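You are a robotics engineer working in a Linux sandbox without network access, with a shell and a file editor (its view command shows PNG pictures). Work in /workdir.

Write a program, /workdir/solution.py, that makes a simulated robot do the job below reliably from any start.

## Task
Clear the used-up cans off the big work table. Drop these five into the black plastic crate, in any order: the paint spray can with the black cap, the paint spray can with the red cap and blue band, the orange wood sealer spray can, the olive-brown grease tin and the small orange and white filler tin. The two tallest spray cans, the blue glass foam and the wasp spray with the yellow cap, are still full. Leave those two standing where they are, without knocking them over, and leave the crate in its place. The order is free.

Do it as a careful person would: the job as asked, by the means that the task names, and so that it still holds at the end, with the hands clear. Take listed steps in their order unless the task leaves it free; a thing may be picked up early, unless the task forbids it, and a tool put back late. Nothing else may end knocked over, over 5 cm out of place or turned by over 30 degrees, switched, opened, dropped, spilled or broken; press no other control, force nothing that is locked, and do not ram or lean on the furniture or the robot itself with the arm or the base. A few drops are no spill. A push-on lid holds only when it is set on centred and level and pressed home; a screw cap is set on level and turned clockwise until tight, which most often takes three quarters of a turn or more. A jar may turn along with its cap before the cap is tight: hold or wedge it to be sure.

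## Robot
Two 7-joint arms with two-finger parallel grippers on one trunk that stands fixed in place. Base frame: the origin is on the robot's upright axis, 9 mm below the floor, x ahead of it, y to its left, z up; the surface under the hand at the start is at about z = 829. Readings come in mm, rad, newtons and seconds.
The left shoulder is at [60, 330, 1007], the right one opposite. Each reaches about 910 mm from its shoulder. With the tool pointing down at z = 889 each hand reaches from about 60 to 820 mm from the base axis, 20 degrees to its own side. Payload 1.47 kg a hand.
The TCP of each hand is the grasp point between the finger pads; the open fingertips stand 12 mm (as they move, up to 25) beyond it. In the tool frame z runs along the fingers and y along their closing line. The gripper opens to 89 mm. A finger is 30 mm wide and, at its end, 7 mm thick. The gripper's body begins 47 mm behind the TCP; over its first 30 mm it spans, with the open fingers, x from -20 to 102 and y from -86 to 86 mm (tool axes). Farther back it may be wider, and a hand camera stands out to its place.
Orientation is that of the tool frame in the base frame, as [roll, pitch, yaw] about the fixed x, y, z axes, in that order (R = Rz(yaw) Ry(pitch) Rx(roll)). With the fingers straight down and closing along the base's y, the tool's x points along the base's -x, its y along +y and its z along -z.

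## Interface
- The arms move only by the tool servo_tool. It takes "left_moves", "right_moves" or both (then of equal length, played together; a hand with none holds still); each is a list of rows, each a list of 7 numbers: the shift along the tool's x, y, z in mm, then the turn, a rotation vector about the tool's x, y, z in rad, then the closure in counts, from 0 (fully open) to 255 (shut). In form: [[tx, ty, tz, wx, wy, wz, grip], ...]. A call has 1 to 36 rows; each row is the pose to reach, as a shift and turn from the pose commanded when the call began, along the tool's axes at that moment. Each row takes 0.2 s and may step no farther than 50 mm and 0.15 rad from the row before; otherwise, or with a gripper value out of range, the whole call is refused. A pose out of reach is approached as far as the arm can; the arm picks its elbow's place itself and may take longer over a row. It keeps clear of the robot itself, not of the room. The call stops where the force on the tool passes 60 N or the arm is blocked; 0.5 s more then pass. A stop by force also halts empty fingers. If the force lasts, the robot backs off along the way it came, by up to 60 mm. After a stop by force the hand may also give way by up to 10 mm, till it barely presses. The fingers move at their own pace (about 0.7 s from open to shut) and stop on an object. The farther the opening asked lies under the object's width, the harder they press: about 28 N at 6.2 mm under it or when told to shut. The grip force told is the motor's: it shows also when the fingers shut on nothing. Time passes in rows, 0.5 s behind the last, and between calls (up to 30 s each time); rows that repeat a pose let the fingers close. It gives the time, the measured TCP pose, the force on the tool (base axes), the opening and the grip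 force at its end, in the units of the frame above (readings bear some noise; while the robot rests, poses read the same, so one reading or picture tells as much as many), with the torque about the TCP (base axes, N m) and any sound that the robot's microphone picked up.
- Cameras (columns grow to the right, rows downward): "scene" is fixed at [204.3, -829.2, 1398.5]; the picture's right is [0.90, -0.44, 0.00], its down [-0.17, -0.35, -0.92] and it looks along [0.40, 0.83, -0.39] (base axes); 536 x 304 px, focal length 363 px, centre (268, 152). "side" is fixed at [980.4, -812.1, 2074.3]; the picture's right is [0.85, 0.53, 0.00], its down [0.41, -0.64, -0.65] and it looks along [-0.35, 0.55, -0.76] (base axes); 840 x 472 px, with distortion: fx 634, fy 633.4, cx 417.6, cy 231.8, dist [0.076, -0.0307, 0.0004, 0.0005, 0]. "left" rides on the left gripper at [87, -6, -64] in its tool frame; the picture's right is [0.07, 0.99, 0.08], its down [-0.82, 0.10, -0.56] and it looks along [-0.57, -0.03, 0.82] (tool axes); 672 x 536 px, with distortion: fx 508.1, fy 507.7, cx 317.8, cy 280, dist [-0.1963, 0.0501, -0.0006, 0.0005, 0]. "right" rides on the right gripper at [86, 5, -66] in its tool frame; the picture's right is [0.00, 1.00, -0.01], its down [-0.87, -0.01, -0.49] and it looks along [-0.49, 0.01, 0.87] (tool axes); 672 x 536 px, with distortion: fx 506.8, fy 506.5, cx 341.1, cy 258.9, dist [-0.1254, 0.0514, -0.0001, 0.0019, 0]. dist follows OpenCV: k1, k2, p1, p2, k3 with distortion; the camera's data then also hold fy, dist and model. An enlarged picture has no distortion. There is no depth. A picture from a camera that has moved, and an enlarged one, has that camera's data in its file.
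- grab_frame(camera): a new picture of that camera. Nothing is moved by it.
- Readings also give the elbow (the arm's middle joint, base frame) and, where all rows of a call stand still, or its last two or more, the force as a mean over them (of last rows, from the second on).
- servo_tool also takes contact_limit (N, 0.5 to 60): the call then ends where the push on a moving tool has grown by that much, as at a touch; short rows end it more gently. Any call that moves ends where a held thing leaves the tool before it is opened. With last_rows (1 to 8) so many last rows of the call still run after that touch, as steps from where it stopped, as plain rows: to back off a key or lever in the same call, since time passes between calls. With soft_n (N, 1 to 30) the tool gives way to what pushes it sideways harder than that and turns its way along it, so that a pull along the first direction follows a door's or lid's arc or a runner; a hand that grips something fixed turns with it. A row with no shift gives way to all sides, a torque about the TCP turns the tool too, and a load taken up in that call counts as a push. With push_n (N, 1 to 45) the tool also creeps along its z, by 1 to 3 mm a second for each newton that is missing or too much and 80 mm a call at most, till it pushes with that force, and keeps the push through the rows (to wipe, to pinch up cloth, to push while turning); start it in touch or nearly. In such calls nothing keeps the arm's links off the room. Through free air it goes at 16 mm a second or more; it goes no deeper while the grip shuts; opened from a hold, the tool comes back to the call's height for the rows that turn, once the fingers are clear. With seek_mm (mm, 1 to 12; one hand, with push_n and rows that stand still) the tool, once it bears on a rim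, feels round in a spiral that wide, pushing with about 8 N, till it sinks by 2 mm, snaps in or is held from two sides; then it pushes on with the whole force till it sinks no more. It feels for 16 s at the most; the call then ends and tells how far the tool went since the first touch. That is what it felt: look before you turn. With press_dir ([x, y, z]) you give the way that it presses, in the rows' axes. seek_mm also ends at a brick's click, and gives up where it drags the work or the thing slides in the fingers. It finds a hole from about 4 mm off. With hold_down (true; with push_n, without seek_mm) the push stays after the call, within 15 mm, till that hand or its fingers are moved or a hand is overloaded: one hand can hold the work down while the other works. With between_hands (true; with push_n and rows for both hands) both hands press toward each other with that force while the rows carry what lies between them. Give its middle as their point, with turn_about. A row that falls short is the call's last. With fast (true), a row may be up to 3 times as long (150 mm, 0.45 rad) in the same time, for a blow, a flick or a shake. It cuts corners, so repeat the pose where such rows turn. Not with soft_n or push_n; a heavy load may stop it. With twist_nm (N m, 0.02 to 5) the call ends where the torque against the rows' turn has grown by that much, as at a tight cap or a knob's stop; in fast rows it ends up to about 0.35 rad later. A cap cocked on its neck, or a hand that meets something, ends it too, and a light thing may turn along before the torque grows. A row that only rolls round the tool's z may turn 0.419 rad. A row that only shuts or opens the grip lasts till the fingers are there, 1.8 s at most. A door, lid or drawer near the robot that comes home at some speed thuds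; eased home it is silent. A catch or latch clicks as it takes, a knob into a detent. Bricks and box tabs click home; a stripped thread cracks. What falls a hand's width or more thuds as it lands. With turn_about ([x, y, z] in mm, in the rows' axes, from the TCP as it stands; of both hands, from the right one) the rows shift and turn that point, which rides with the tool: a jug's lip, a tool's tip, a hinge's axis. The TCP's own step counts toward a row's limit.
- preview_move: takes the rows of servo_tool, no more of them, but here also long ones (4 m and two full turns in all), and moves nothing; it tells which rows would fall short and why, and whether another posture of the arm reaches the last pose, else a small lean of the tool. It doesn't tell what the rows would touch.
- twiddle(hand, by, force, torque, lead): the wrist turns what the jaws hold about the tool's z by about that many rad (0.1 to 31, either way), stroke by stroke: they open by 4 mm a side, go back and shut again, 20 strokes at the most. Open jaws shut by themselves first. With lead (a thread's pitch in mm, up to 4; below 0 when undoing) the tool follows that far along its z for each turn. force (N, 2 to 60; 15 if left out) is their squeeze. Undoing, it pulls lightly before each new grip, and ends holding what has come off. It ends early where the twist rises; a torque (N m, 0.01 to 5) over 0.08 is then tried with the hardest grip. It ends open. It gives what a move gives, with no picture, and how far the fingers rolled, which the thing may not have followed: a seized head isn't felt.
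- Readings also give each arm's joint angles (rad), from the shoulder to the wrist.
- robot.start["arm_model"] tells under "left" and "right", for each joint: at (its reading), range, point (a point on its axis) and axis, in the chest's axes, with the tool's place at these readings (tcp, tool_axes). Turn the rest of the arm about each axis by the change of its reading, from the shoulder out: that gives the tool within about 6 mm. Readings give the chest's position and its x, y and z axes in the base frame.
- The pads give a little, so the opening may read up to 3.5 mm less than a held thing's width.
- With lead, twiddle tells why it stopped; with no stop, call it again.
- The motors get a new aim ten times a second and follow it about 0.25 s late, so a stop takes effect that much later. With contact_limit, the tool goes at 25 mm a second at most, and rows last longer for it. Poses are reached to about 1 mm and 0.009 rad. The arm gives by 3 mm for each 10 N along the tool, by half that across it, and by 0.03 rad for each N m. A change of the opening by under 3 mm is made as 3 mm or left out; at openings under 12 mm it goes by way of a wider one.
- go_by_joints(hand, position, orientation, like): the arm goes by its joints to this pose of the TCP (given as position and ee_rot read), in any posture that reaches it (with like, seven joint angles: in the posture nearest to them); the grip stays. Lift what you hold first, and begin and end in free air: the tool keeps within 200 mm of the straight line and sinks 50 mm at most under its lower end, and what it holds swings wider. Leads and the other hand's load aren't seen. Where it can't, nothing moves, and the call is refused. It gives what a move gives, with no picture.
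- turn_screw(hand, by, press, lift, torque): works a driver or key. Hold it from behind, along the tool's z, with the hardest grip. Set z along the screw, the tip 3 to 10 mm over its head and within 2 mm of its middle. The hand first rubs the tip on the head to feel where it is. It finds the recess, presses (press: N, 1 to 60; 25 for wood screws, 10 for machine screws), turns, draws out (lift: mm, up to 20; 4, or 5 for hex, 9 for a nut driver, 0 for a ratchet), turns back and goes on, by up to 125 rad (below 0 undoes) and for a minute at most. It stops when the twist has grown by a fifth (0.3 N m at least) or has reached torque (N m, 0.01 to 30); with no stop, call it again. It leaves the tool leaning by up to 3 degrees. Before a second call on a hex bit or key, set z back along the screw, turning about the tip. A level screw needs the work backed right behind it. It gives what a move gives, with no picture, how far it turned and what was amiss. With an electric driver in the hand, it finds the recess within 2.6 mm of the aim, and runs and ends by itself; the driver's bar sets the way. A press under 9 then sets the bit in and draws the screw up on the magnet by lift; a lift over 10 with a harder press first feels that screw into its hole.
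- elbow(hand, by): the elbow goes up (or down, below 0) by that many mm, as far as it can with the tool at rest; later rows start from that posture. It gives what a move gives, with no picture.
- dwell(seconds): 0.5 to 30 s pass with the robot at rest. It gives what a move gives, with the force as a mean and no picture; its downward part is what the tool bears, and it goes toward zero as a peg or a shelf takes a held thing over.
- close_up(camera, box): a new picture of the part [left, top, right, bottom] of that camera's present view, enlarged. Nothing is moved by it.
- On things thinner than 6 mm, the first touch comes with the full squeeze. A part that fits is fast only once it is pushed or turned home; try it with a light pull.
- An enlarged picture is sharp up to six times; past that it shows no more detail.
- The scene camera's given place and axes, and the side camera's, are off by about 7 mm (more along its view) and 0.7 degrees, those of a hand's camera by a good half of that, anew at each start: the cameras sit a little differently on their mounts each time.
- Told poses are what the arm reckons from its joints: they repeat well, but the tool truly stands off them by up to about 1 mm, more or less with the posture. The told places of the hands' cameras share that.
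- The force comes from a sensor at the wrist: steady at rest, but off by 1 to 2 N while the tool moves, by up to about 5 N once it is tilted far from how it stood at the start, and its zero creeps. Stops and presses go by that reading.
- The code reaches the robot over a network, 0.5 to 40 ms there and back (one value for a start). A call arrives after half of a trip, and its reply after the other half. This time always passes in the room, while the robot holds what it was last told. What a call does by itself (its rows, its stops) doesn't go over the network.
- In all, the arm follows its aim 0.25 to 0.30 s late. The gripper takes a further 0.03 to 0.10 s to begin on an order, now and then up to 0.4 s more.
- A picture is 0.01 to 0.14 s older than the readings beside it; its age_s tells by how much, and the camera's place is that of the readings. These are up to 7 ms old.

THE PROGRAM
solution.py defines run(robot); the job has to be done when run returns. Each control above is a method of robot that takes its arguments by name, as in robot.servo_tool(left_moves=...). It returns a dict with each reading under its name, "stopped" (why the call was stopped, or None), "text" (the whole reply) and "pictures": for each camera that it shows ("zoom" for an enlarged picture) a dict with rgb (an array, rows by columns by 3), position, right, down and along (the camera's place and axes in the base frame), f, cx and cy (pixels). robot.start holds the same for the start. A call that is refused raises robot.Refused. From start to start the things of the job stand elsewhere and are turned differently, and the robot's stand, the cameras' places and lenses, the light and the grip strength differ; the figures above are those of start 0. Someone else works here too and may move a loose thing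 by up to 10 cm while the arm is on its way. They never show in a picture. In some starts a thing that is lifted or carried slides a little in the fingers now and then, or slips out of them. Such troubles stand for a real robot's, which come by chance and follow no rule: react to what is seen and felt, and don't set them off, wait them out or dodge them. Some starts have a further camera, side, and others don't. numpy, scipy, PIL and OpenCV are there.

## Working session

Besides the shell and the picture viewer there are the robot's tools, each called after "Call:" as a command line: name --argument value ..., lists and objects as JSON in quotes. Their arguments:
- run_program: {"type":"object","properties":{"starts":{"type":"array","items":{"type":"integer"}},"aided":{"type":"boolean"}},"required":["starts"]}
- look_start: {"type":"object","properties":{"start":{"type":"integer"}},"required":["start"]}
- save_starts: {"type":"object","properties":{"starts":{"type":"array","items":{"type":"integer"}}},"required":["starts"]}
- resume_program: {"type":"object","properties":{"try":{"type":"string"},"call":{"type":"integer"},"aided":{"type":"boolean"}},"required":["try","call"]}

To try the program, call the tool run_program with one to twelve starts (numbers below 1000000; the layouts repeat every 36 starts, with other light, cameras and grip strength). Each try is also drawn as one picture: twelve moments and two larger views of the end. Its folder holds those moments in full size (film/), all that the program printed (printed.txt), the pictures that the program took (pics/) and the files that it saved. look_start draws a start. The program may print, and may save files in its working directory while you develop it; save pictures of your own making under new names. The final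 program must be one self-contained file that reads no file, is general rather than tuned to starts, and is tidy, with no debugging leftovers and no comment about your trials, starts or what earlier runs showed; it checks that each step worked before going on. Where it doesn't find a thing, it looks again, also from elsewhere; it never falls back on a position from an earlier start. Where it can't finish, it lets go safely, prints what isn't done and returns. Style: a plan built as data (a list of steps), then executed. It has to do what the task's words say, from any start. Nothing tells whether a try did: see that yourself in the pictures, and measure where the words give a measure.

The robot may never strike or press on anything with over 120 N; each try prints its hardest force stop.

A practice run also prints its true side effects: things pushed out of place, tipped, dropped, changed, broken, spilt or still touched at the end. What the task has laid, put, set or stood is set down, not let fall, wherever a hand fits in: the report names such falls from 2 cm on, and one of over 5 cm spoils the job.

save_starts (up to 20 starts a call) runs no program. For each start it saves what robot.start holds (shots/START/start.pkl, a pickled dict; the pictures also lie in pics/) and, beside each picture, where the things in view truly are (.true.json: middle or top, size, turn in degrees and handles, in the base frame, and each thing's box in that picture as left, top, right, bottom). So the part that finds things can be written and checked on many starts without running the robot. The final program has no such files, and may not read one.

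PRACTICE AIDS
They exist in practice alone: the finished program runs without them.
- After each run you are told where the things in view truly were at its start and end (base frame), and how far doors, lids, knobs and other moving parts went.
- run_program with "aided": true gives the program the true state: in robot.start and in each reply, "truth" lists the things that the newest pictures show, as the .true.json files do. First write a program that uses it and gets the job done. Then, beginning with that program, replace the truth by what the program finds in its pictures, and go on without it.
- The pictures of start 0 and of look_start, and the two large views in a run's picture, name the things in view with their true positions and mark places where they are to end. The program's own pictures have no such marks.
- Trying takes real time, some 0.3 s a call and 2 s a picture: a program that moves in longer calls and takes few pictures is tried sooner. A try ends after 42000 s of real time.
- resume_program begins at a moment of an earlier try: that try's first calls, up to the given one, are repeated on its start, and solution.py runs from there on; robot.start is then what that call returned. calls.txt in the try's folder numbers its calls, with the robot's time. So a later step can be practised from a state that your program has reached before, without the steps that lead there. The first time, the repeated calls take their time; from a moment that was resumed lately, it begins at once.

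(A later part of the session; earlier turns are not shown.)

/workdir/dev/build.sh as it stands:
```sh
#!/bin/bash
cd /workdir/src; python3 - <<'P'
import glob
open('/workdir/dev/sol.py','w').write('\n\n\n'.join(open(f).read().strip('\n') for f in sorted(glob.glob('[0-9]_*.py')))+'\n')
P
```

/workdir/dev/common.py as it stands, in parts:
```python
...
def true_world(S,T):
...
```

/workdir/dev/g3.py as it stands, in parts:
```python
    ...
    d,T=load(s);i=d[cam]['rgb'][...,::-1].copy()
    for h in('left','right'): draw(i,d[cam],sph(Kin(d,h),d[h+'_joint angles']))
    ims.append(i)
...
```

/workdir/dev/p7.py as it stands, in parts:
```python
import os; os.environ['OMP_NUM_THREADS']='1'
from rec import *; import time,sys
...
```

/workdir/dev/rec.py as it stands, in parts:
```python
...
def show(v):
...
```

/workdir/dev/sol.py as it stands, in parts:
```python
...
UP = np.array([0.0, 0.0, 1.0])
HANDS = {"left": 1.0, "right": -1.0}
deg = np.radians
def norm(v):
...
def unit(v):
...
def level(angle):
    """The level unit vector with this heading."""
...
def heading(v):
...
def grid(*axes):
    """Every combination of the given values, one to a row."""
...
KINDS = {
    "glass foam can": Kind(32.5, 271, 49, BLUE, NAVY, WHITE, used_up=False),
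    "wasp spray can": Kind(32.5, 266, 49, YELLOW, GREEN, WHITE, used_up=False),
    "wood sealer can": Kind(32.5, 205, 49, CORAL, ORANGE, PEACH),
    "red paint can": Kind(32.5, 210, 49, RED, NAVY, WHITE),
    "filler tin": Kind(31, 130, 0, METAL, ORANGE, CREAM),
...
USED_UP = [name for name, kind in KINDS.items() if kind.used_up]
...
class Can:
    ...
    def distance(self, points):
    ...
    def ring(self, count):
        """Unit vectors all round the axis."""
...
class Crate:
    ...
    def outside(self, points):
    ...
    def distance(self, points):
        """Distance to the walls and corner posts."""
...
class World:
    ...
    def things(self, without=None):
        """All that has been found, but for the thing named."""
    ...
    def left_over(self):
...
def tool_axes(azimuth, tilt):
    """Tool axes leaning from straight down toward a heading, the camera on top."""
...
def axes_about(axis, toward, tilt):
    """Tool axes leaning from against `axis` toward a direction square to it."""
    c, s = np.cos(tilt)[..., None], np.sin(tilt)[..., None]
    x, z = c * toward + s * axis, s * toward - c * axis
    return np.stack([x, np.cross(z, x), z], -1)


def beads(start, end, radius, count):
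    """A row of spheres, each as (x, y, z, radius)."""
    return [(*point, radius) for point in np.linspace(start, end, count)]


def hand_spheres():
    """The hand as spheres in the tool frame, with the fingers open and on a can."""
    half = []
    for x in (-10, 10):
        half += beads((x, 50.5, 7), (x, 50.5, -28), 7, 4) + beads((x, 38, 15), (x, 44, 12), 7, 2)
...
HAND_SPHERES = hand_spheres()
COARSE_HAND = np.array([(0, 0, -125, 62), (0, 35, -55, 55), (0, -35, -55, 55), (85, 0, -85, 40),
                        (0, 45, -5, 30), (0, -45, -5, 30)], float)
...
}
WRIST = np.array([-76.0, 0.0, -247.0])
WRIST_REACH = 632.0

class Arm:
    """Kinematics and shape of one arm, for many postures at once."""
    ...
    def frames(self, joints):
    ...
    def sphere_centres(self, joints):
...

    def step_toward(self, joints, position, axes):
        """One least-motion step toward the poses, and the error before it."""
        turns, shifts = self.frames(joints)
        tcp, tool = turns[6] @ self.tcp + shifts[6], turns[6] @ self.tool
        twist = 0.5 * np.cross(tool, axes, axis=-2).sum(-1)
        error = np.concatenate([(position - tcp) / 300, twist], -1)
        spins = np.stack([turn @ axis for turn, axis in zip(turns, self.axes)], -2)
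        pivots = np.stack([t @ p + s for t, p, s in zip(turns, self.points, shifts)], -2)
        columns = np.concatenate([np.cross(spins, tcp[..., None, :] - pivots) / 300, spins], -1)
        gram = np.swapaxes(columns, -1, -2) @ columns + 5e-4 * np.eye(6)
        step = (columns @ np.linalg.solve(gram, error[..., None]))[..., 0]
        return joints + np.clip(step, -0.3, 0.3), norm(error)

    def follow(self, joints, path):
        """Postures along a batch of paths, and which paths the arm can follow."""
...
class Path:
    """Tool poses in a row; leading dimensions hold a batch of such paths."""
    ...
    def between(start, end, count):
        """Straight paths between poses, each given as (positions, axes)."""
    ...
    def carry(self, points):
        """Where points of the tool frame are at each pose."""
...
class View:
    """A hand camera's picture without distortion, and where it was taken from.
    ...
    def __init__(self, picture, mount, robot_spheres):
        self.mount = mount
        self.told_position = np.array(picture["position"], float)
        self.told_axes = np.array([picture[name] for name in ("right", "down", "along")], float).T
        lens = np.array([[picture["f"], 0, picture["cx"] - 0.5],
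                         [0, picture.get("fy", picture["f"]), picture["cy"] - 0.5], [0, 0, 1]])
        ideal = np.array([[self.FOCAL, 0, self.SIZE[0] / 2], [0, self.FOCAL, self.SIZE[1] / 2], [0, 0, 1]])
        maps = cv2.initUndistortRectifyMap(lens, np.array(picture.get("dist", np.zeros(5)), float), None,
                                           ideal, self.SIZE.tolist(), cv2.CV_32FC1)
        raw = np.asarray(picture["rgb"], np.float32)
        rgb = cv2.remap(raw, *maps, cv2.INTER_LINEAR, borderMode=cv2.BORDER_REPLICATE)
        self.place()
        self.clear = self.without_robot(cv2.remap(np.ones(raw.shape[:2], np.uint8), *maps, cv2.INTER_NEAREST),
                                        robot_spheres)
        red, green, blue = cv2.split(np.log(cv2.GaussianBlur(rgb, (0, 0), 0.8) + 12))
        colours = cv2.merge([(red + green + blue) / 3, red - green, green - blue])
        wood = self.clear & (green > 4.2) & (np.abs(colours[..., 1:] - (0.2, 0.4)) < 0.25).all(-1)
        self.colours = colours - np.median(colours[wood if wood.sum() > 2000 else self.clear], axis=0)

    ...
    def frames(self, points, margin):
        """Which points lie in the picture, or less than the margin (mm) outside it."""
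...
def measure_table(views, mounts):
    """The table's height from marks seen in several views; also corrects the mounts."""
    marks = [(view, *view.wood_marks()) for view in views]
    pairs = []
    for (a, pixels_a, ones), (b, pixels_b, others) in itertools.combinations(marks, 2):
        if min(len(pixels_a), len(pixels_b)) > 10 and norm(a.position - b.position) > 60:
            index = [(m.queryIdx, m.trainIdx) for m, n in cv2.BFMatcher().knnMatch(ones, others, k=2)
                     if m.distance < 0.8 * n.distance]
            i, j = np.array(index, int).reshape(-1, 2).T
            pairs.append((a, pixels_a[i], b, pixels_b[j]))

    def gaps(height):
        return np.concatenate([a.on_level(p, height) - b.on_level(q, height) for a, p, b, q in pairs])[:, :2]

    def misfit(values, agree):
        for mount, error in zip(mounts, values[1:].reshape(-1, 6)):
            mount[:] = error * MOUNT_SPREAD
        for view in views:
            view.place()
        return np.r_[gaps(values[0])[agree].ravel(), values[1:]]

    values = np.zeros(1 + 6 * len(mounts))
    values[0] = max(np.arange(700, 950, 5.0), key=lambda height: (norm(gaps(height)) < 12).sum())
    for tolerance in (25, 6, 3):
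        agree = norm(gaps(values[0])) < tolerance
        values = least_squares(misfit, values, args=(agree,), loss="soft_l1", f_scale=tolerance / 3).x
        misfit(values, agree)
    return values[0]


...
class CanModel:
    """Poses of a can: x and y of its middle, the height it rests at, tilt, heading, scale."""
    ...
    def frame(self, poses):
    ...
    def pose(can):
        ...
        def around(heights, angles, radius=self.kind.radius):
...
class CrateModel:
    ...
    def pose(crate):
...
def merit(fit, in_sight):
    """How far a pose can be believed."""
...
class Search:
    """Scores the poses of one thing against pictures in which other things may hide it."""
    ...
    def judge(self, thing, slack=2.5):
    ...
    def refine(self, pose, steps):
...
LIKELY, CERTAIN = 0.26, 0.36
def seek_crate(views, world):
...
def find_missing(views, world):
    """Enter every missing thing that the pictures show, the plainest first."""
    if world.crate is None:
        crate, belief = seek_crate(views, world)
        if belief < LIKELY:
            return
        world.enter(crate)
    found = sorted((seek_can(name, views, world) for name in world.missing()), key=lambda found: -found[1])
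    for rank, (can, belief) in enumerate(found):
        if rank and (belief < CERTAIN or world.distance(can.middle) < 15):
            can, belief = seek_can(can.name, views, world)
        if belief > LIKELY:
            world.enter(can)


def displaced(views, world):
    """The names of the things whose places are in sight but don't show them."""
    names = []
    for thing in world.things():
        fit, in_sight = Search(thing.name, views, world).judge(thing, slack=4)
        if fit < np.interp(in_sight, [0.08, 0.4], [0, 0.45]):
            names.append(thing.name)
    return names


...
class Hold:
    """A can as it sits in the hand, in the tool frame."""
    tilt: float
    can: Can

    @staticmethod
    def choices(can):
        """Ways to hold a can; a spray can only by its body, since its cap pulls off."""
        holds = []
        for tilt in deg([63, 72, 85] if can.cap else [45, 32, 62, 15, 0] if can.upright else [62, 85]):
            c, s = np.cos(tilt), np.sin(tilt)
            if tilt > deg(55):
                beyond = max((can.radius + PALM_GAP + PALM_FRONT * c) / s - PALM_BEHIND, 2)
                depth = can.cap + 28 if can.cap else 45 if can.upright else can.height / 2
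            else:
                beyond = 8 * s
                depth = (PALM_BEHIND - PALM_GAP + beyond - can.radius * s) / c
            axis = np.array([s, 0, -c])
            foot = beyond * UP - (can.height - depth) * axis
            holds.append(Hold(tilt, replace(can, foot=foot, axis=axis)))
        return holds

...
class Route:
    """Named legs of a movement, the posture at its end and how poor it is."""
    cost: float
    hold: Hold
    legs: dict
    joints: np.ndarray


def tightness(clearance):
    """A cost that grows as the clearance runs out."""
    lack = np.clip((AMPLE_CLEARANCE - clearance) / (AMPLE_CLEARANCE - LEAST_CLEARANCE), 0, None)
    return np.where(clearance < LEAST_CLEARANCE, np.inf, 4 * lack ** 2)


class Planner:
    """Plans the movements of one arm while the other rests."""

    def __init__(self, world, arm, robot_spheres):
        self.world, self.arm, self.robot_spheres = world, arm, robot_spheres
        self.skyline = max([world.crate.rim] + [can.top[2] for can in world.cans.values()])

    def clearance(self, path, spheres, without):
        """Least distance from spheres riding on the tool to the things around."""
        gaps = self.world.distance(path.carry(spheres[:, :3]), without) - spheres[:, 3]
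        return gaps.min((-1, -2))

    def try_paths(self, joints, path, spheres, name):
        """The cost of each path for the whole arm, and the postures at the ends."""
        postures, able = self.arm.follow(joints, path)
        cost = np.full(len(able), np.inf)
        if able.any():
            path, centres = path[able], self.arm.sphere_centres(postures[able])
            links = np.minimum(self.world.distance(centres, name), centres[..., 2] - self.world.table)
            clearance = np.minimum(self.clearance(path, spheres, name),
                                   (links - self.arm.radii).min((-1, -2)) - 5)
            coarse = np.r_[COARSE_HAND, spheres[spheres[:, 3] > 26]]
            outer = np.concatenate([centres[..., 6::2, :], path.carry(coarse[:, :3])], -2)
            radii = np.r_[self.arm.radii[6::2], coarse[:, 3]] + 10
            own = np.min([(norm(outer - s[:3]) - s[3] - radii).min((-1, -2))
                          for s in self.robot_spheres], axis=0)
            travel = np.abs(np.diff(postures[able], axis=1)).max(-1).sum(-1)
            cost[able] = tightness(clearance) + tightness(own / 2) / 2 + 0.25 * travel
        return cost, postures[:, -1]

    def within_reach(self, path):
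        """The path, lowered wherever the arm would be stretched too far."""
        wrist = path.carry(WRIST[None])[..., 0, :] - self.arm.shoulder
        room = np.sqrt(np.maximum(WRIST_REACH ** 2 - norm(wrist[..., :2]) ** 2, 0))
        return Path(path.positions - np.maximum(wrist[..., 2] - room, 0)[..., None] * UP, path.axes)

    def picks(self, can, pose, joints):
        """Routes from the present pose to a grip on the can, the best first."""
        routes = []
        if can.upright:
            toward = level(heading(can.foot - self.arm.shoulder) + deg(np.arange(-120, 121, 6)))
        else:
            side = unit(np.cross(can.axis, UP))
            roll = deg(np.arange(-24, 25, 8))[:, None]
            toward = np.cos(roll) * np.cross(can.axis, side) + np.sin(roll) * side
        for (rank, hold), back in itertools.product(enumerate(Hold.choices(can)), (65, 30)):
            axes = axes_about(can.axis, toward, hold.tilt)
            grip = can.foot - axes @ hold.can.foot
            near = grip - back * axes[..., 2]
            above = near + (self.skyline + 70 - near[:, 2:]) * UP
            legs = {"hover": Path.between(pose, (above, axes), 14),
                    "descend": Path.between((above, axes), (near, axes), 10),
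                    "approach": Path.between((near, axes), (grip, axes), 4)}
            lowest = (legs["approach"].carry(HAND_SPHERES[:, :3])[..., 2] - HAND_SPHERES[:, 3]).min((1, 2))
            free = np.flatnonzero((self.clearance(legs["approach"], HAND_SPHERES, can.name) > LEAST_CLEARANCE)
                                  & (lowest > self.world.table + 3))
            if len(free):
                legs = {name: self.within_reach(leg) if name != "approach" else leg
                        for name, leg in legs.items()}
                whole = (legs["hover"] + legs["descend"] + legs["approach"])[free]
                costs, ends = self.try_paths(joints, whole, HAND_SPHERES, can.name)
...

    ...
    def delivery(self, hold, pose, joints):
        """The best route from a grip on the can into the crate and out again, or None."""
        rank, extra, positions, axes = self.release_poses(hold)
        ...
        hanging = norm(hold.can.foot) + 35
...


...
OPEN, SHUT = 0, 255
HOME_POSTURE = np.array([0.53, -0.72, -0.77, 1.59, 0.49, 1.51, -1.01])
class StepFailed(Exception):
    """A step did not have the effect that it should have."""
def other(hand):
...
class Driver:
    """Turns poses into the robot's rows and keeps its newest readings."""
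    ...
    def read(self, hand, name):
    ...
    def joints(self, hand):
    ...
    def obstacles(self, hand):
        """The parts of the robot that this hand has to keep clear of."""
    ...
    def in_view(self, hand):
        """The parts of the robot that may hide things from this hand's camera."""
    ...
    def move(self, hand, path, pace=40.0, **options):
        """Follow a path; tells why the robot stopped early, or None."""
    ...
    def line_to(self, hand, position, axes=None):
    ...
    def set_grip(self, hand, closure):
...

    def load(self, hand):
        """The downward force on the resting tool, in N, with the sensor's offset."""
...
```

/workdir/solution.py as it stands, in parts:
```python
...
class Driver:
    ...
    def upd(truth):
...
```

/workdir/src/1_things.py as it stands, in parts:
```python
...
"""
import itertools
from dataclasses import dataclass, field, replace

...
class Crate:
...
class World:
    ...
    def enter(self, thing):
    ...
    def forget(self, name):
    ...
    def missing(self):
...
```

```bash
cd /workdir && python3 - <<'E'
p='/workdir/src/2_arm.py'; s=open(p).read()
s=s.replace('''    """Tool axes leaning from against `axis` toward a direction square to it."""
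    c, s = np.cos(tilt)[..., None], np.sin(tilt)[..., None]
    x, z = c * toward + s * axis, s * toward - c * axis
    return np.stack([x, np.cross(z, x), z], -1)
''','''    """Tool axes leaning from against `axis` toward a direction square to it.

    With a tilt below zero the hand leans likewise, but is turned half round.
    """
    c, s = np.cos(tilt)[..., None], np.sin(tilt)[..., None]
    toward = np.where(s < 0, -toward, toward)
    x, z = c * toward + s * axis, s * toward - c * axis
    return np.stack([x, np.cross(z, x), z], -1)


def down_across(axis, roll):
    """The direction square to a lying axis that is rolled so far from straight down."""
    side = unit(np.cross(axis, UP))
    return np.cos(roll)[..., None] * np.cross(axis, side) + np.sin(roll)[..., None] * side
''')
s=s.replace('''WRIST = np.array([-76.0, 0.0, -247.0])
WRIST_REACH = 632.0''','''WRIST_BEHIND, WRIST_OFFSET, WRIST_REACH = 247.0, 76.0, 632.0''')
s=s.replace('''    def step_toward(self''','''    def wrist(self, positions, axes):
        """About where the wrist joint is at these tool poses, seen from the shoulder."""
        along = axes[..., 2]
        flange = positions - WRIST_BEHIND * along - self.shoulder
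        return flange + WRIST_OFFSET * unit(np.cross(along, np.cross(along, flange + 400 * UP)))

    def step_toward(self''')
open(p,'w').write(s)
E
cat > src/4_plan.py <<'E'
# -------------------------------------------------------- planning a transfer

PALM_BEHIND, PALM_FRONT, PALM_GAP = 47.0, 25.0, 6.0
LEAST_CLEARANCE, AMPLE_CLEARANCE = 5.0, 22.0


@dataclass
class Hold:
    """A can as it sits in the hand, in the tool frame."""
    tilt: float
    can: Can
    cost: float

    @staticmethod
    def choices(can):
        """Ways to hold a can; a spray can only by its body, since its cap pulls off."""
        def hold(tilt, beyond, depth, cost):
            axis = np.array([np.sin(tilt), 0, -np.cos(tilt)])
            return Hold(tilt, replace(can, foot=beyond * UP - (can.height - depth) * axis, axis=axis), cost)

        def by_side(tilt, depth, cost):
            beyond = (can.radius + PALM_GAP + PALM_FRONT * abs(np.cos(tilt))) / abs(np.sin(tilt)) - PALM_BEHIND
            return hold(tilt, max(beyond, 3), depth, cost)

        def by_top(tilt, cost):
            beyond = 8 * np.sin(tilt)
            return hold(tilt, beyond, (PALM_BEHIND - PALM_GAP + beyond - can.radius * np.sin(tilt)) / np.cos(tilt), cost)

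        if not can.upright:
            middle = (can.height + can.cap / 3) / 2
            return [by_side(deg(sign * tilt), middle + shift, abs(tilt - 90) / 50 + abs(shift) / 25)
                    for sign in (1, -1) for tilt, shift in ((90, 0), (70, 0), (110, 0), (70, -22), (110, 30))]
        if can.cap:
            return [by_side(deg(tilt), can.cap + below, (tilt - 63) / 30 + (40 - below) / 15)
                    for tilt in (63, 72, 85) for below in (40, 27)]
        return [by_top(deg(tilt), (45 - tilt) / 30) for tilt in (45, 32, 15, 0)] + [by_side(deg(62), 45, 0.8)]

    def spheres(self):
        can = self.can
        rims = [(*point, 7) for end in (can.foot + 6 * can.axis, can.top - 6 * can.axis)
                for point in end + (can.radius - 6) * can.ring(10)]
        inset = can.radius * can.axis
        return np.r_[HAND_SPHERES, rims + beads(can.foot + inset, can.top - inset, can.radius + 1, 7)]

    def can_at(self, position, axes):
        return replace(self.can, foot=position + axes @ self.can.foot, axis=axes @ self.can.axis)


@dataclass
class Route:
    """Named legs of a movement, the posture at its end and how poor it is."""
    cost: float
    hand: str
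    hold: Hold
    legs: dict
    joints: np.ndarray


def tightness(clearance):
    """A cost that grows as the clearance runs out."""
    lack = np.clip((AMPLE_CLEARANCE - clearance) / (AMPLE_CLEARANCE - LEAST_CLEARANCE), 0, None)
    return np.where(clearance < LEAST_CLEARANCE, np.inf, 4 * lack ** 2)


class Planner:
    """Plans the movements of one arm while the other rests."""

    def __init__(self, world, arm, robot_spheres):
        self.world, self.arm, self.robot_spheres = world, arm, robot_spheres
        self.skyline = max([world.crate.rim] + [can.top[2] for can in world.cans.values()])

    def clearance(self, path, spheres, without):
        """Least distance from spheres riding on the tool to the things around."""
        gaps = np.full(path.positions.shape[:-1], np.inf)
        extent = (norm(spheres[:, :3]) + spheres[:, 3]).max() + AMPLE_CLEARANCE
        for thing in self.world.things(without):
            near = thing.distance(path.positions) < extent
            distances = thing.distance(path[near].carry(spheres[:, :3])) - spheres[:, 3]
            gaps[near] = np.minimum(gaps[near], distances.min(-1))
        return gaps.min(-1)

    def try_paths(self, joints, path, spheres, name):
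        """The cost of each path for the whole arm, and the postures at the ends."""
        postures, able = self.arm.follow(joints, path)
        cost = np.full(len(able), np.inf)
        if able.any():
            path, centres = path[able], self.arm.sphere_centres(postures[able])
            links = np.minimum(self.world.distance(centres, name), centres[..., 2] - self.world.table)
            clearance = np.minimum(self.clearance(path, spheres, name),
                                   (links - self.arm.radii).min((-1, -2)) - 5)
            coarse = np.r_[COARSE_HAND, spheres[spheres[:, 3] > 26]]
            outer = np.concatenate([centres[..., 6::2, :], path.carry(coarse[:, :3])], -2)
            radii = np.r_[self.arm.radii[6::2], coarse[:, 3]] + 10
            own = np.min([(norm(outer - s[:3]) - s[3] - radii).min((-1, -2))
                          for s in self.robot_spheres], axis=0)
            travel = np.abs(np.diff(postures[able], axis=1)).max(-1).sum(-1)
            cost[able] = tightness(clearance) + tightness(own / 2) / 2 + 0.25 * travel
        return cost, postures[:, -1]

    def within_reach(self, path):
        """The path, lowered wherever the arm would be stretched too far."""
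        wrist = self.arm.wrist(path.positions, path.axes)
        room = np.sqrt(np.maximum(WRIST_REACH ** 2 - norm(wrist[..., :2]) ** 2, 0))
        return Path(path.positions - np.maximum(wrist[..., 2] - room, 0)[..., None] * UP, path.axes)

    def picks(self, can, pose, joints):
        """Routes from the present pose to a grip on the can, the best first."""
        routes = []
        if can.axis[2] > 0.5:
            toward = level(heading(can.foot - self.arm.shoulder) + deg(np.arange(-120, 121, 6)))
            toward = unit(np.cross(can.axis, np.cross(toward, can.axis)))
        else:
            toward = down_across(can.axis, deg(np.arange(-24, 25, 6)))
        for hold, back in itertools.product(Hold.choices(can), (65, 30)):
            axes = axes_about(can.axis, toward, hold.tilt)
            grip = can.foot - axes @ hold.can.foot
            near = grip - back * axes[..., 2]
            above = near + (self.skyline + 70 - near[:, 2:]) * UP
            legs = {"hover": self.within_reach(Path.between(pose, (above, axes), 14)),
                    "descend": self.within_reach(Path.between((above, axes), (near, axes), 12)),
                    "approach": Path.between((near, axes), (grip, axes), 4)}
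            lowest = (legs["approach"].carry(HAND_SPHERES[:, :3])[..., 2] - HAND_SPHERES[:, 3]).min((1, 2))
            free = np.flatnonzero((self.clearance(legs["approach"], HAND_SPHERES, can.name) > LEAST_CLEARANCE)
                                  & (lowest > self.world.table + 1))
            if len(free):
                whole = (legs["hover"] + legs["descend"] + legs["approach"])[free]
                costs, ends = self.try_paths(joints, whole, HAND_SPHERES, can.name)
                costs += hold.cost + 0.8 * (back < 50)
                routes += [Route(cost, self.arm.hand, hold, {name: leg[i] for name, leg in legs.items()}, end)
                           for cost, i, end in zip(costs, free, ends) if np.isfinite(cost)]
        return sorted(routes, key=lambda route: route.cost)

    def landings(self, can, lying):
        """Places in the crate for a can's middle, its headings there, and how poor they are.

        Bare floor is best, and best of all snug against a wall or a can, which leaves room for the rest.
        """
        crate = self.world.crate
        room = crate.half - crate.WALL - can.radius - 12
        choice = grid(*(np.linspace(-r, r, int(r / 9) + 1) for r in room), deg(np.arange(0, 360, 15 if lying else 360)))
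        spots = crate.foot + choice[:, :2] @ crate.axes + (crate.FLOOR + can.radius) * UP
        headings = crate.yaw + choice[:, 2]
        axes = level(headings[:, None] + [0, np.pi / 2])
        if lying:
            outline = grid(np.linspace(-0.5, 0.5, 7) * can.height, [-can.radius, 0, can.radius])
        else:
            outline = can.radius * level(deg(np.arange(0, 360, 30)))[:, :2]
        points = spots[:, None] + outline @ axes
        fits = (crate.outside(points).max(-1) < 0) & (crate.distance(points).min(-1) > 10)
        gaps = self.world.distance(points, can.name)
        cost = np.interp(gaps.min(-1), [-15, 0, 10], [7, 2, 0]) + 0.04 * gaps.mean(-1)
        return spots[fits], headings[fits], cost[fits]

    def release_choices(self, hold):
        """Tool poses in which the can would just touch the crate's floor, and their costs.

        The arm reaches the crate only over its wall, so the can falls the last bit. A spray
        can is let go lying: then it can't topple, and its cap doesn't pass the fingers.
        """
        can = hold.can
        spots, headings, costs = self.landings(can, lying=True)
        index, slope, roll = grid(np.arange(len(spots)), deg([-24, -12, 0, 12, 24]), deg(np.arange(-42, 43, 14))).T
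        index = index.astype(int)
        axis = np.cos(slope)[:, None] * level(headings[index]) + np.sin(slope)[:, None] * UP
        axes = axes_about(axis, down_across(axis, roll), hold.tilt)
        middles = spots[index] + np.abs(axis[:, 2:]) * can.height / 2 * UP
        yield middles - axes @ can.middle, axes, costs[index] + 3 * np.abs(slope) + 2.5 * roll ** 2
        if not can.cap and 0 <= hold.tilt < deg(75):
            spots, _, costs = self.landings(can, lying=False)
            for swing in deg([-50, -30, -15, 0, 15, 30, 50]):
                axes = tool_axes(heading(spots - self.arm.shoulder) + swing, hold.tilt)
                yield spots - can.radius * UP - axes @ can.foot, axes, costs + 0.5 * abs(swing)

    def release_poses(self, hold):
        """Rank, cost, position and axes of the poses to let go in, the best first."""
        positions, axes, cost = (np.concatenate(part) for part in zip(*self.release_choices(hold)))
        wrists = self.arm.wrist(positions, axes)
        cramped = np.flatnonzero(norm(wrists[:, :2]) < WRIST_REACH)
        cramped = np.random.default_rng(0).permutation(cramped)[:9000]
        poses = []
        for fall in (4, 20, 35, 50, 65, 80, 100, 120, 140, 160, 185):
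            cramped = cramped[norm(wrists[cramped] + fall * UP) < WRIST_REACH]
            raised = positions[cramped] + fall * UP
            clearance = np.minimum(
                self.clearance(Path(raised[:, None], axes[cramped, None]), hold.spheres(), hold.can.name),
                self.world.distance(wrists[cramped] + self.arm.shoulder + fall * UP, hold.can.name) - 55)
            total = cost[cramped] + 0.025 * fall
            poses.append((total + tightness(clearance), total, raised, axes[cramped]))
            cramped = cramped[clearance < AMPLE_CLEARANCE + 25]
        rank, cost, positions, axes = (np.concatenate(part) for part in zip(*poses))
        order = np.argsort(rank)[:np.isfinite(rank).sum()]
        return rank[order], cost[order], positions[order], axes[order]

    def passing(self, path, hold):
        """A cost for carrying the can over or close by those that have to stay standing."""
        middles = path.carry(hold.can.middle[None])[..., 0, :2]
        return sum(np.interp(norm(middles - can.foot[:2]), [70, 190], [3, 0]).mean(-1)
                   for can in self.world.cans.values() if can.name not in USED_UP)

    def delivery(self, hold, pose, joints):
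        """The best route from a grip on the can into the crate and out again, or None."""
        rank, extra, positions, axes = self.release_poses(hold)
        name, best = hold.can.name, None
        held = hold.can_at(*pose)
        hanging = pose[0][2] - min(held.foot[2], held.top[2]) + 55
        for first in range(0, min(len(rank), 3000), 60):
            if best and best.cost < rank[first] + 2 + first / 150:
                break
            batch = slice(first, first + 60)
            release = positions[batch], axes[batch]

            def above(height):
                return release[0] + np.maximum(height - release[0][:, 2:], 0) * UP, release[1]

            rise = self.within_reach(Path.between(release, above(self.skyline + 70), 7))
            for base, top in ((self.world.table, self.world.crate.rim), (self.world.crate.rim,) * 2,
                              (self.skyline,) * 2):
                lifted = np.tile(np.r_[pose[0][:2], max(base + hanging, pose[0][2])], (len(release[0]), 1)), pose[1]
                over = above(top + 125)
                legs = {"lift": Path.between(pose, lifted, 8), "carry": Path.between(lifted, over, 20),
                        "lower": Path.between(over, release, 7)}
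                legs = {**{label: self.within_reach(leg) for label, leg in legs.items()}, "rise": rise}
                loaded, ends = self.try_paths(joints, legs["lift"] + legs["carry"] + legs["lower"],
                                              hold.spheres(), name)
                empty, _ = self.try_paths(ends, rise, HAND_SPHERES, name)
                leeway = self.clearance(legs["carry"][:, 3:], hold.spheres()[len(HAND_SPHERES):], name)
                costs = (extra[batch] + np.maximum(loaded, empty) + self.passing(legs["carry"], hold)
                         + np.interp(leeway, [10, 35], [2, 0]) + (base + top - 2 * self.world.table) / 500)
                i = np.argmin(costs)
                if costs[i] < (best.cost if best else np.inf):
                    best = Route(costs[i], self.arm.hand, hold, {label: leg[i] for label, leg in legs.items()}, ends[i])
        return best
E
dev/build.sh; cd dev; cat > tp.py <<'E'
import os; os.environ['OMP_NUM_THREADS']='1'
import sol as S, sys, time
from sol import *
from common import *
for s in map(int,sys.argv[1:]):
    d,T=load(s); w=true_world(S,T); dr=Driver(type('R',(),{'start':d})); dr.readings=dict(d)
    for h in HANDS:
        dr.readings.update({h+'_position':[380,440*HANDS[h],1400],h+'_ee_rot':Rotation.from_matrix(tool_axes(deg(-50*HANDS[h]),deg(65))).as_euler('xyz')})
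        q=HOME_POSTURE
        for _ in range(20): q,e=dr.arms[h].step_toward(q,*dr.pose(h))
        dr.readings[h+'_joint angles']=q
    print('start',s,w.crate.foot[:2],end=': ')
    while w.left_over():
        t=time.time(); opts=[]
        for h in HANDS:
            P=Planner(w,dr.arms[h],dr.obstacles(h))
            for n in w.left_over():
                r=P.picks(w.cans[n],dr.pose(h),dr.joints(h))
                if r: opts.append((r[0].cost+(0 if KINDS[n].cap else 2),h,n,r[0],P))
        opts.sort(key=lambda o:o[0]); t1=time.time()-t
        if not opts: print('   NO PICK',w.left_over()); break
        n=opts[0][2]; res=[]
        for c,h,n2,r,P in opts:
            if n2==n:
                dl=P.delivery(r.hold,r.legs['approach'].end,r.joints)
                if dl: res.append((r.cost+dl.cost,h,r,dl))
        if not res: print('   NO DELIVERY',n); break
        c,h,r,dl=min(res,key=lambda x:x[0]); can=r.hold.can_at(*dl.legs['lower'].end)
        if can.upright: new=replace(can,foot=np.r_[can.foot[:2],w.crate.floor])
        else: ax=level(heading(can.axis)); new=replace(can,axis=ax,foot=np.r_[can.middle[:2],w.crate.floor+can.radius]-ax*can.height/2)
        gap=w.distance(np.linspace(new.foot+20*new.axis,new.top-20*new.axis,7),n).min()-can.radius
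        print(f'{n[:3]} {h[0]} {r.cost:.1f}/{dl.cost:.1f} f{can.middle[2]-new.middle[2]:.0f}{"U" if can.upright else ""} g{gap:.0f} t{time.time()-t:.0f}',end=' | ',flush=True)
        w.cans[n]=new
    print(); pickle.dump(w,open(f'/tmp/w{s}.pkl','wb'))
E
python3 tp.py 0 1 2 3 > o1.txt & python3 tp.py 4 5 6 17 > o2.txt; wait; cat o1.txt o2.txt
```

```text
start 0 [863.  17.]: red r 0.3/10.1 f181 g12 t7 | bla l 0.3/8.4 f137 g14 t5 | woo l 0.4/14.1 f140 g-23 t4 | gre r 0.5/5.7 f50U g20 t11 | fil r 0.3/6.8 f160U g10 t14 | 
start 1 [832.  78.]: red r 0.3/10.1 f183 g12 t11 | bla l 0.3/9.2 f75 g25 t12 | woo r 0.4/12.9 f143 g-66 t7 | gre r 0.4/6.6 f100U g6 t15 | fil l 0.4/8.7 f160U g-3 t14 | 
start 2 [850.  52.]: bla l 0.3/7.7 f140 g11 t8 | red r 0.3/10.6 f142 g-1 t20 | woo r 0.4/14.9 f140 g-64 t23 | gre l 0.3/11.9 f100U g-53 t10 | fil r 1.9/6.8 f160U g10 t6 | 
start 3 [ 813. -167.]: red r 0.3/6.0 f20 g49 t6 | bla r 0.7/7.0 f88 g6 t5 | woo r 1.5/10.5 f80 g-29 t5 | gre r 0.4/3.1 f4U g24 t7 | fil l 0.5/6.5 f80U g11 t7 | 
start 4 [ 862. -200.]: red r 0.3/8.2 f50 g60 t7 | woo l 0.5/14.8 f201 g-18 t4 | bla r 0.6/10.9 f198 g-3 t5 | fil r 0.3/6.3 f50U g32 t9 | gre r 0.7/7.6 f80U g10 t6 | 
start 5 [825. -35.]: bla l 0.3/8.8 f160 g12 t6 | red r 0.3/6.4 f65 g14 t6 | woo l 0.5/14.4 f142 g-50 t8 | gre l 0.3/8.0 f80U g-0 t14 | fil r 0.4/6.2 f80U g10 t9 | 
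start 6 [ 769. -158.]: red r 0.3/5.3 f4 g27 t7 | bla l 0.3/7.9 f180 g12 t6 | woo r 0.6/9.2 f80 g-12 t6 | fil r 0.3/6.9 f80U g6 t10 | gre r 0.6/5.4 f50U g12 t6 | 
start 17 [864.  -5.]: red r 0.3/8.6 f125 g0 t7 | bla r 0.8/10.7 f141 g6 t6 | woo r 0.4/13.5 f124 g-69 t3 | fil r 0.3/10.7 f100U g-43 t5 | gre l 0.4/10.5 f100U g-53 t8 | 
```

```bash
cd /workdir && python3 - <<'E'
p='/workdir/src/2_arm.py'; s=open(p).read()
s=s.replace('''    def step_toward(self''','''    def within_reach(self, path):
        """The path, lowered wherever the arm would be stretched too far."""
        wrist = self.wrist(path.positions, path.axes)
        room = np.sqrt(np.maximum(WRIST_REACH ** 2 - norm(wrist[..., :2]) ** 2, 0))
        return Path(path.positions - np.maximum(wrist[..., 2] - room, 0)[..., None] * UP, path.axes)

    def tool_pose(self, joints):
        turns, shifts = self.frames(joints)
        return turns[6] @ self.tcp + shifts[6], turns[6] @ self.tool

    def step_toward(self''')
open(p,'w').write(s)
p='/workdir/src/4_plan.py'; s=open(p).read()
a=s.index('    def within_reach('); b=s.index('    def picks(')
s=(s[:a]+s[b:]).replace("self.within_reach","self.arm.within_reach")
open(p,'w').write(s)
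p='/workdir/src/5_drive.py'; s=open(p).read()
a=s.index('    def load(')
s=s[:a]+'''    def rise(self, hand, height):
        """Straight up to this height, or as far as the arm reaches."""
        position = self.pose(hand)[0]
        top = self.arms[hand].within_reach(self.line_to(hand, np.r_[position[:2], height])).end[0]
        if top[2] > position[2] + 5:
            self.move(hand, self.line_to(hand, top), pace=30)

    def swing_to(self, hand, pose):
        """To a pose high above the table, along a path that unwinds the joints."""
        arm = self.arms[hand]
        postures, _ = arm.follow(HOME_POSTURE, Path.between(arm.tool_pose(HOME_POSTURE), pose, 12)[None])
        path = Path(*arm.tool_pose(np.linspace(self.joints(hand), postures[0, -1], 25)[1:]))
        straight = np.linspace(self.pose(hand)[0][2], pose[0][2], 25)[1:]
        path.positions[:, 2] = np.maximum(path.positions[:, 2], straight - 20)
        self.move(hand, path, pace=45)

    def park(self, hand):
        """To the home pose and posture, from a pose above the things on the table."""
        position, axes = self.arms[hand].tool_pose(HOME_POSTURE)
        if norm(self.pose(hand)[0] - position) > 15:
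            self.swing_to(hand, (position, axes))
        if np.abs(self.joints(hand) - HOME_POSTURE).max() > 0.4:
            with contextlib.suppress(self.robot.Refused):
                self.readings = self.robot.go_by_joints(
                    hand=hand, position=position.tolist(), like=HOME_POSTURE.tolist(),
                    orientation=Rotation.from_matrix(axes).as_euler("xyz").tolist())
        if norm(self.pose(hand)[0] - position) > 100:
            raise StepFailed(f"the {hand} hand didn't get home")
'''
open(p,'w').write(s)
p='/workdir/src/1_things.py'; s=open(p).read()
s=s.replace("import itertools\n","import contextlib\nimport itertools\nfrom collections import Counter\n")
open(p,'w').write(s)
p='/workdir/src/3_a_views.py'; s=open(p).read()
s=s.replace('''    """The table's height from marks seen in several views; also corrects the mounts."""''','''    """The table's height from marks seen in several views, or None; also corrects the mounts."""''')
s=s.replace('''
    def gaps(height):''','''    if not pairs:
        return None

    def gaps(height):''')
s=s.replace("    return values[0]\n","    return values[0] if agree.sum() > 60 else None\n")
open(p,'w').write(s)
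p='/workdir/src/3_b_find.py'; s=open(p).read()
a=s.index('def displaced(')
s=s[:a]+'''def crate_moved(views, world):
    """Whether the crate fits clearly better elsewhere; what lies in it spoils the plain fit."""
    search = Search(Crate.name, views, world)
    fit, in_sight = search.judge(world.crate)
    if fit > 0.5 or in_sight < 0.1:
        return False
    crate, belief = seek_crate(views, world)
    shift = norm(crate.foot - world.crate.foot) + 200 * abs(np.sin(crate.yaw - world.crate.yaw))
    return 8 < shift < 300 and belief > merit(fit, in_sight) + 0.04


def displaced(views, world):
    """The names of the things whose places are in sight but don't show them."""
    names = []
    for can in world.cans.values():
        fit, in_sight = Search(can.name, views, world).judge(can, slack=4)
        if fit < np.interp(in_sight, [0.08, 0.4], [0, 0.46]):
            names.append(can.name)
    if crate_moved(views, world):
        names += [Crate.name] + [name for name in USED_UP if name not in names + world.left_over()]
    return names
'''
s=s.replace('''        if belief < LIKELY:
            return''','''        if belief < LIKELY / 2:
            return''')
open(p,'w').write(s)
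E
cat > src/6_job.py <<'E'
# -------------------------------------------------------------------- the job

# Poses to look from, as x, y, z, heading and tilt (degrees) of the left hand; the right hand
# mirrors them. The second round is for what the first doesn't show.
LOOKING_ROUNDS = [
    [(430, 130, 1380, -70, 60), (400, 150, 1330, -30, 30), (620, 130, 1330, -20, 55),
     (600, 400, 1330, -20, 40), (470, 300, 1350, 60, 50), (400, 470, 1350, 15, 40)],
    [(520, 80, 1330, -90, 45), (500, 200, 1350, -10, 45), (690, 200, 1290, -30, 50),
     (520, 520, 1330, 40, 45), (400, 560, 1330, 70, 45), (330, 300, 1330, 0, 25)],
]
SAFE_HEIGHT = 1300.0
TRIES_PER_CAN = 5


@dataclass
class Step:
    title: str
    action: callable
    arguments: tuple = ()


class Job:
    """The steps that plans are made of, and what is known while they run."""

    def __init__(self, robot):
        self.robot, self.driver, self.world = robot, Driver(robot), World()
        self.mounts = {hand: np.zeros(6) for hand in HANDS}
        self.tries = Counter()
        self.not_found = set()

    def execute(self, plan):
        """Do the steps in their order; tells whether all of them worked."""
        for step in plan:
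            try:
                step.action(*step.arguments)
            except (StepFailed, self.robot.Refused) as failure:
                print(f"Could not {step.title}: {failure}")
                return False
        return True

    # Looking

    def look(self, hand):
        picture = self.robot.grab_frame(camera=hand)["pictures"][hand]
        return View(picture, self.mounts[hand], self.driver.in_view(hand))

    def look_from(self, hand, poses):
        """A picture from each of the poses, and one from home."""
        views = []
        for pose in poses:
            self.driver.swing_to(hand, pose)
            views.append(self.look(hand))
        self.driver.park(hand)
        return views + [self.look(hand)]

    def update(self, views):
        for name in displaced(views, self.world) if self.world.crate else []:
            self.world.forget(name)
        find_missing(views, self.world)

    def survey(self):
        """Look all over the table, and once more from elsewhere if something is missing."""
        views = []
        for poses in LOOKING_ROUNDS:
            for hand, side in HANDS.items():
                views += self.look_from(hand, [(np.array([x, side * y, z]), tool_axes(side * deg(turn), deg(tilt)))
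                                               for x, y, z, turn, tilt in poses])
            if self.world.table is None:
                self.world.table = measure_table(views, list(self.mounts.values()))
            if self.world.table is not None:
                self.update(views)
            if not self.world.missing():
                break
        self.not_found = set(self.world.missing())
        if self.world.crate is None:
            raise StepFailed("the crate is nowhere to be seen")

    def review(self, hand):
        """Look into the crate on the way home, and find again whatever has moved."""
        position = np.array([620, 130 * HANDS[hand], 1330])
        aim = self.world.crate.foot - position if self.world.crate else np.array([250, 0, 0])
        tilt = np.interp(norm(aim[:2]), [150, 450], deg([42, 62]))
        self.update(self.look_from(hand, [(position, tool_axes(heading(aim), tilt))]) + [self.look(other(hand))])
        self.not_found &= set(self.world.missing())
        if set(self.world.missing()) - self.not_found:
            self.survey()

    def check_places(self, views, ignoring):
        """Fail if a thing that matters is no longer where the route has it."""
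        moved = displaced(views, self.world)
        for name in moved:
            self.world.forget(name)
        if set(moved) - set(ignoring):
            raise StepFailed(f"the {' and the '.join(moved)} moved")

    # Picking up

    def planner(self, hand):
        return Planner(self.world, self.driver.arms[hand], self.driver.obstacles(hand))

    def choose_pick(self):
        """The best pick that can go on into the crate; spray cans first, while the floor is bare."""
        names = [name for name in self.world.left_over()
                 if name in self.world.cans and self.tries[name] < TRIES_PER_CAN]
        choices = []
        for name in names:
            routes = [self.planner(hand).picks(self.world.cans[name], self.driver.pose(hand), self.driver.joints(hand))
                      for hand in HANDS]
            routes = [some[:20:6] for some in routes if some]
            if routes:
                choices.append((min(some[0].cost for some in routes) + 2 * (not KINDS[name].cap), routes))
        for _, routes in sorted(choices, key=lambda choice: choice[0]):
            for picks in itertools.zip_longest(*routes):
                deliveries = [(pick, self.planner(pick.hand).delivery(pick.hold, pick.legs["approach"].end, pick.joints))
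                              for pick in picks if pick]
                deliveries = [pair for pair in deliveries if pair[1]]
                if deliveries:
                    return min(deliveries, key=lambda pair: pair[0].cost + pair[1].cost)
        return None, None

    def aim(self, pick, views):
        """See that all is still in its place, and set the grip on the can as it now shows."""
        name = pick.hold.can.name
        views += [self.look(pick.hand), self.look(other(pick.hand))]
        self.check_places(views[-2:], ignoring=set(USED_UP) - set(self.world.left_over()))
        planned = self.world.cans[name]
        steps = CanModel.STANDING_STEPS if planned.upright else CanModel.FALLEN_STEPS
        can = Search(name, views, self.world).refine(CanModel.pose(planned), steps)
        shift = (can.middle - planned.middle) * (1, 1, 0)
        if norm(shift) > 5 or can.axis @ planned.axis < np.cos(deg(4)):
            self.world.enter(can)
            raise StepFailed(f"it is {norm(shift):.0f} mm off its planned place")
        approach = pick.legs["approach"]
        approach.positions += planned.foot + shift - pick.hold.can_at(*approach.end).foot

    def holds(self, pick):
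        return abs(self.driver.gap(pick.hand) + 1 - 2 * pick.hold.can.radius) < 8

    def check_grip(self, pick):
        if not self.holds(pick):
            raise StepFailed(f"the fingers are {self.driver.gap(pick.hand):.0f} mm apart")

    def picking_plan(self, pick):
        hand, name, views = pick.hand, pick.hold.can.name, []
        return [
            Step(f"go above the {name}", self.driver.reach, (hand, pick.legs["hover"])),
            Step(f"aim at the {name}", self.aim, (pick, views)),
            Step(f"go down to the {name}", self.driver.reach, (hand, pick.legs["descend"], 30)),
            Step(f"aim at the {name}", self.aim, (pick, views)),
            Step(f"take the {name} off the map", self.world.forget, (name,)),
            Step(f"reach round the {name}", self.driver.reach, (hand, pick.legs["approach"], 15)),
            Step(f"grip the {name}", self.driver.set_grip, (hand, SHUT)),
            Step(f"hold the {name}", self.check_grip, (pick,)),
        ]

    # Delivering

    def check_crate(self, hand):
        self.check_places([self.look(other(hand))], ignoring=KINDS)

    def lower(self, hand, path):
        """Go down gently; after a touch, go back up a little."""
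        if self.driver.move(hand, path, pace=20, contact_limit=8):
            self.driver.rise(hand, self.driver.pose(hand)[0][2] + 12)

    def let_go(self, hand):
        self.driver.set_grip(hand, OPEN)
        if self.driver.gap(hand) < 78:
            raise StepFailed("the fingers didn't open")

    def delivery_plan(self, route):
        hand, name = route.hand, route.hold.can.name
        return [
            Step(f"lift the {name}", self.driver.reach, (hand, route.legs["lift"], 30)),
            Step(f"hold the {name}", self.check_grip, (route,)),
            Step(f"carry the {name}", self.driver.reach, (hand, route.legs["carry"], 35)),
            Step(f"hold the {name}", self.check_grip, (route,)),
            Step("aim at the crate", self.check_crate, (hand,)),
            Step(f"lower the {name}", self.lower, (hand, route.legs["lower"])),
            Step(f"hold the {name}", self.check_grip, (route,)),
            Step("aim at the crate", self.check_crate, (hand,)),
            Step(f"let go of the {name}", self.let_go, (hand,)),
            Step("leave the crate", self.driver.reach, (hand, route.legs["rise"], 30)),
        ]

    def putting_back_plan(self, pick):
        hand, name, grip = pick.hand, pick.hold.can.name, pick.legs["approach"].end
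        now = self.driver.pose(hand)
        high, above = ((np.r_[position[:2], SAFE_HEIGHT], axes) for position, axes in (now, grip))
        across = self.driver.arms[hand].within_reach(Path.between(now, high, 8) + Path.between(high, above, 16))
        return [
            Step(f"carry the {name} back", self.driver.reach, (hand, across, 30)),
            Step(f"set the {name} down", self.lower, (hand, Path.between(across.end, grip, 8))),
            Step(f"let go of the {name}", self.let_go, (hand,)),
        ]

    def deliver(self, pick, route):
        """Take the can into the crate, anew after a hitch; if that can't be done, put it back."""
        hand = pick.hand
        for _ in range(3):
            if self.execute(self.delivery_plan(route)) or not self.holds(pick):
                return
            self.driver.rise(hand, route.legs["carry"].end[0][2])
            self.update([self.look(other(hand))])
            route = self.world.crate and self.planner(hand).delivery(
                pick.hold, self.driver.pose(hand), self.driver.joints(hand))
            if not route:
                break
        self.execute(self.putting_back_plan(pick))

    # The whole

    def clear_next_can(self):
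        pick, route = self.choose_pick()
        if pick is None:
            return
        self.tries[pick.hold.can.name] += 1
        if self.execute(self.picking_plan(pick)):
            self.deliver(pick, route)
        self.free_hand(pick.hand)
        self.review(pick.hand)

    def free_hand(self, hand):
        if self.driver.closure[hand] != OPEN:
            self.driver.set_grip(hand, OPEN)
        self.driver.rise(hand, SAFE_HEIGHT - 90)

    def park_hands(self):
        for hand in HANDS:
            self.driver.rise(hand, SAFE_HEIGHT)
        for hand in HANDS:
            self.driver.park(hand)

    def report(self):
        world = self.world
        open_points = [f"the {name} was not found" for name in world.missing()]
        for name, can in world.cans.items():
            if name in USED_UP and not (world.crate and world.crate.holds(can)):
                open_points.append(f"the {name} is not in the crate")
            elif name not in USED_UP and not can.upright:
                open_points.append(f"the {name} is not standing")
        print("Not done: " + "; ".join(open_points) if open_points
              else "Done: the five used-up cans are in the crate and the two full ones stand.")


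def run(robot):
    job = Job(robot)
    plan = [Step("raise the hands", job.park_hands), Step("survey the table", job.survey)]
    plan += [Step("clear a can", job.clear_next_can)] * (len(USED_UP) * TRIES_PER_CAN)
    job.execute(plan)
    job.execute([Step("take the hands away", job.park_hands)])
    job.report()
E
cat > dev/hook.py <<'E'


import pickle as _pk, time as _tm
_run=run
def run(robot):
    REC=[]; look=Job.look; upd=Job.update; choose=Job.choose_pick; W=[]
    def look2(self,hand):
        r=self.robot.grab_frame(camera=hand); p=dict(r['pictures'][hand]); p['rgb']=cv2.imencode('.png',p['rgb'])[1]
        import sys; tag=sys._getframe(1).f_code.co_name+'/'+sys._getframe(2).f_code.co_name
        REC.append(dict(tag=tag,hand=hand,pic=p,truth=r.get('truth'),readings={k:v for k,v in self.driver.readings.items() if k not in('pictures','truth')},
           world=[(t.name,t.__dict__) for t in self.world.things()]))
        return View(r['pictures'][hand],self.mounts[hand],self.driver.in_view(hand))
    last=[None]
    def upd2(self,views):
        old={t.name:t for t in self.world.things()}; upd(self,views); out=[]
        for t in self.world.things():
            if old.get(t.name) is not t:
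                m=merit(*Search(t.name,views,self.world).judge(t))
                if not old: out.append(f'{m:.2f}'[1:]); continue
                out.append(f'{t.name[:3]} m{m:.2f}')
                if t.name!='crate':
                    out.append(f't{np.degrees(np.arccos(min(1,t.axis[2]))):.0f}')
                    if last[0] is not None and last[0].name==t.name: out.append(f'd{norm((t.middle-last[0].middle)[:2]):.0f}'+('' if self.world.crate.holds(t) else ' OUT'))
        print(f'  [{len(REC)}]',*out,self.world.missing() or '')
    def choose2(self):
        p,r=choose(self)
        if p:
            c=last[0]=r.hold.can_at(*r.legs['lower'].end)
            print(f'{c.name[:3]} {p.hand[0]} {p.cost:.1f}/{r.cost:.1f} f{CanModel.pose(c)[2]-self.world.crate.floor:.0f}{"U"*bool(c.upright)}',end=' ')
        return p,r
    Job.look=look2; Job.update=upd2; Job.choose_pick=choose2
    try: _run(robot)
    finally: _pk.dump((robot.start['arm_model'],REC),open('rec.pkl','wb'))
E
dev/build.sh; cat dev/sol.py dev/hook.py > solution.py; cd dev; python3 -c "
from sol import *; from common import *
d,T=load(0); a=Arm(d,'left'); p,R=a.tool_pose(HOME_POSTURE); print(p,R[:,2],R[:,1])
for poses in LOOKING_ROUNDS:
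  for x,y,z,az,t in poses:
    q,ok=a.follow(HOME_POSTURE,Path.between((p,R),(np.array([x,y,z*1.]),tool_axes(deg(az),deg(t))),12)[None]); print(ok,q[0,-1].round(1))
"
```

```text
[ 380.32966329  437.61473373 1400.03134524] [ 0.57917848 -0.69479865 -0.42638846] [-0.76970473 -0.63837821 -0.0052818 ]
[ True] [ 0.7 -0.5 -0.4  1.7  0.7  1.2 -1. ]
[ True] [ 0.2 -0.5  0.2  1.6  0.2  1.5 -0.2]
[ True] [ 0.2 -0.1  0.2  1.6  0.   0.7 -0. ]
[ True] [ 0.5 -0.  -0.7  1.3  0.4  1.3 -0.6]
[ True] [-1.1 -0.7  0.9  1.5 -0.1  1.5  0.9]
[ True] [-0.2 -0.6 -0.1  1.8 -0.   1.3 -0.1]
[ True] [ 0.8  0.3 -0.9  1.   1.1  1.9 -1.3]
[ True] [-0.  -0.4  0.2  1.7  0.1  1.1  0. ]
[ True] [ 0.5  0.1 -0.4  1.4  0.5  0.9 -0.6]
[ True] [-0.4 -0.3  0.1  1.6 -0.3  1.1  0.4]
[ True] [-0.9 -0.5  0.4  1.7 -0.3  1.3  0.7]
[ True] [-0.1 -0.7  0.1  1.7  0.1  1.7 -0. ]
```

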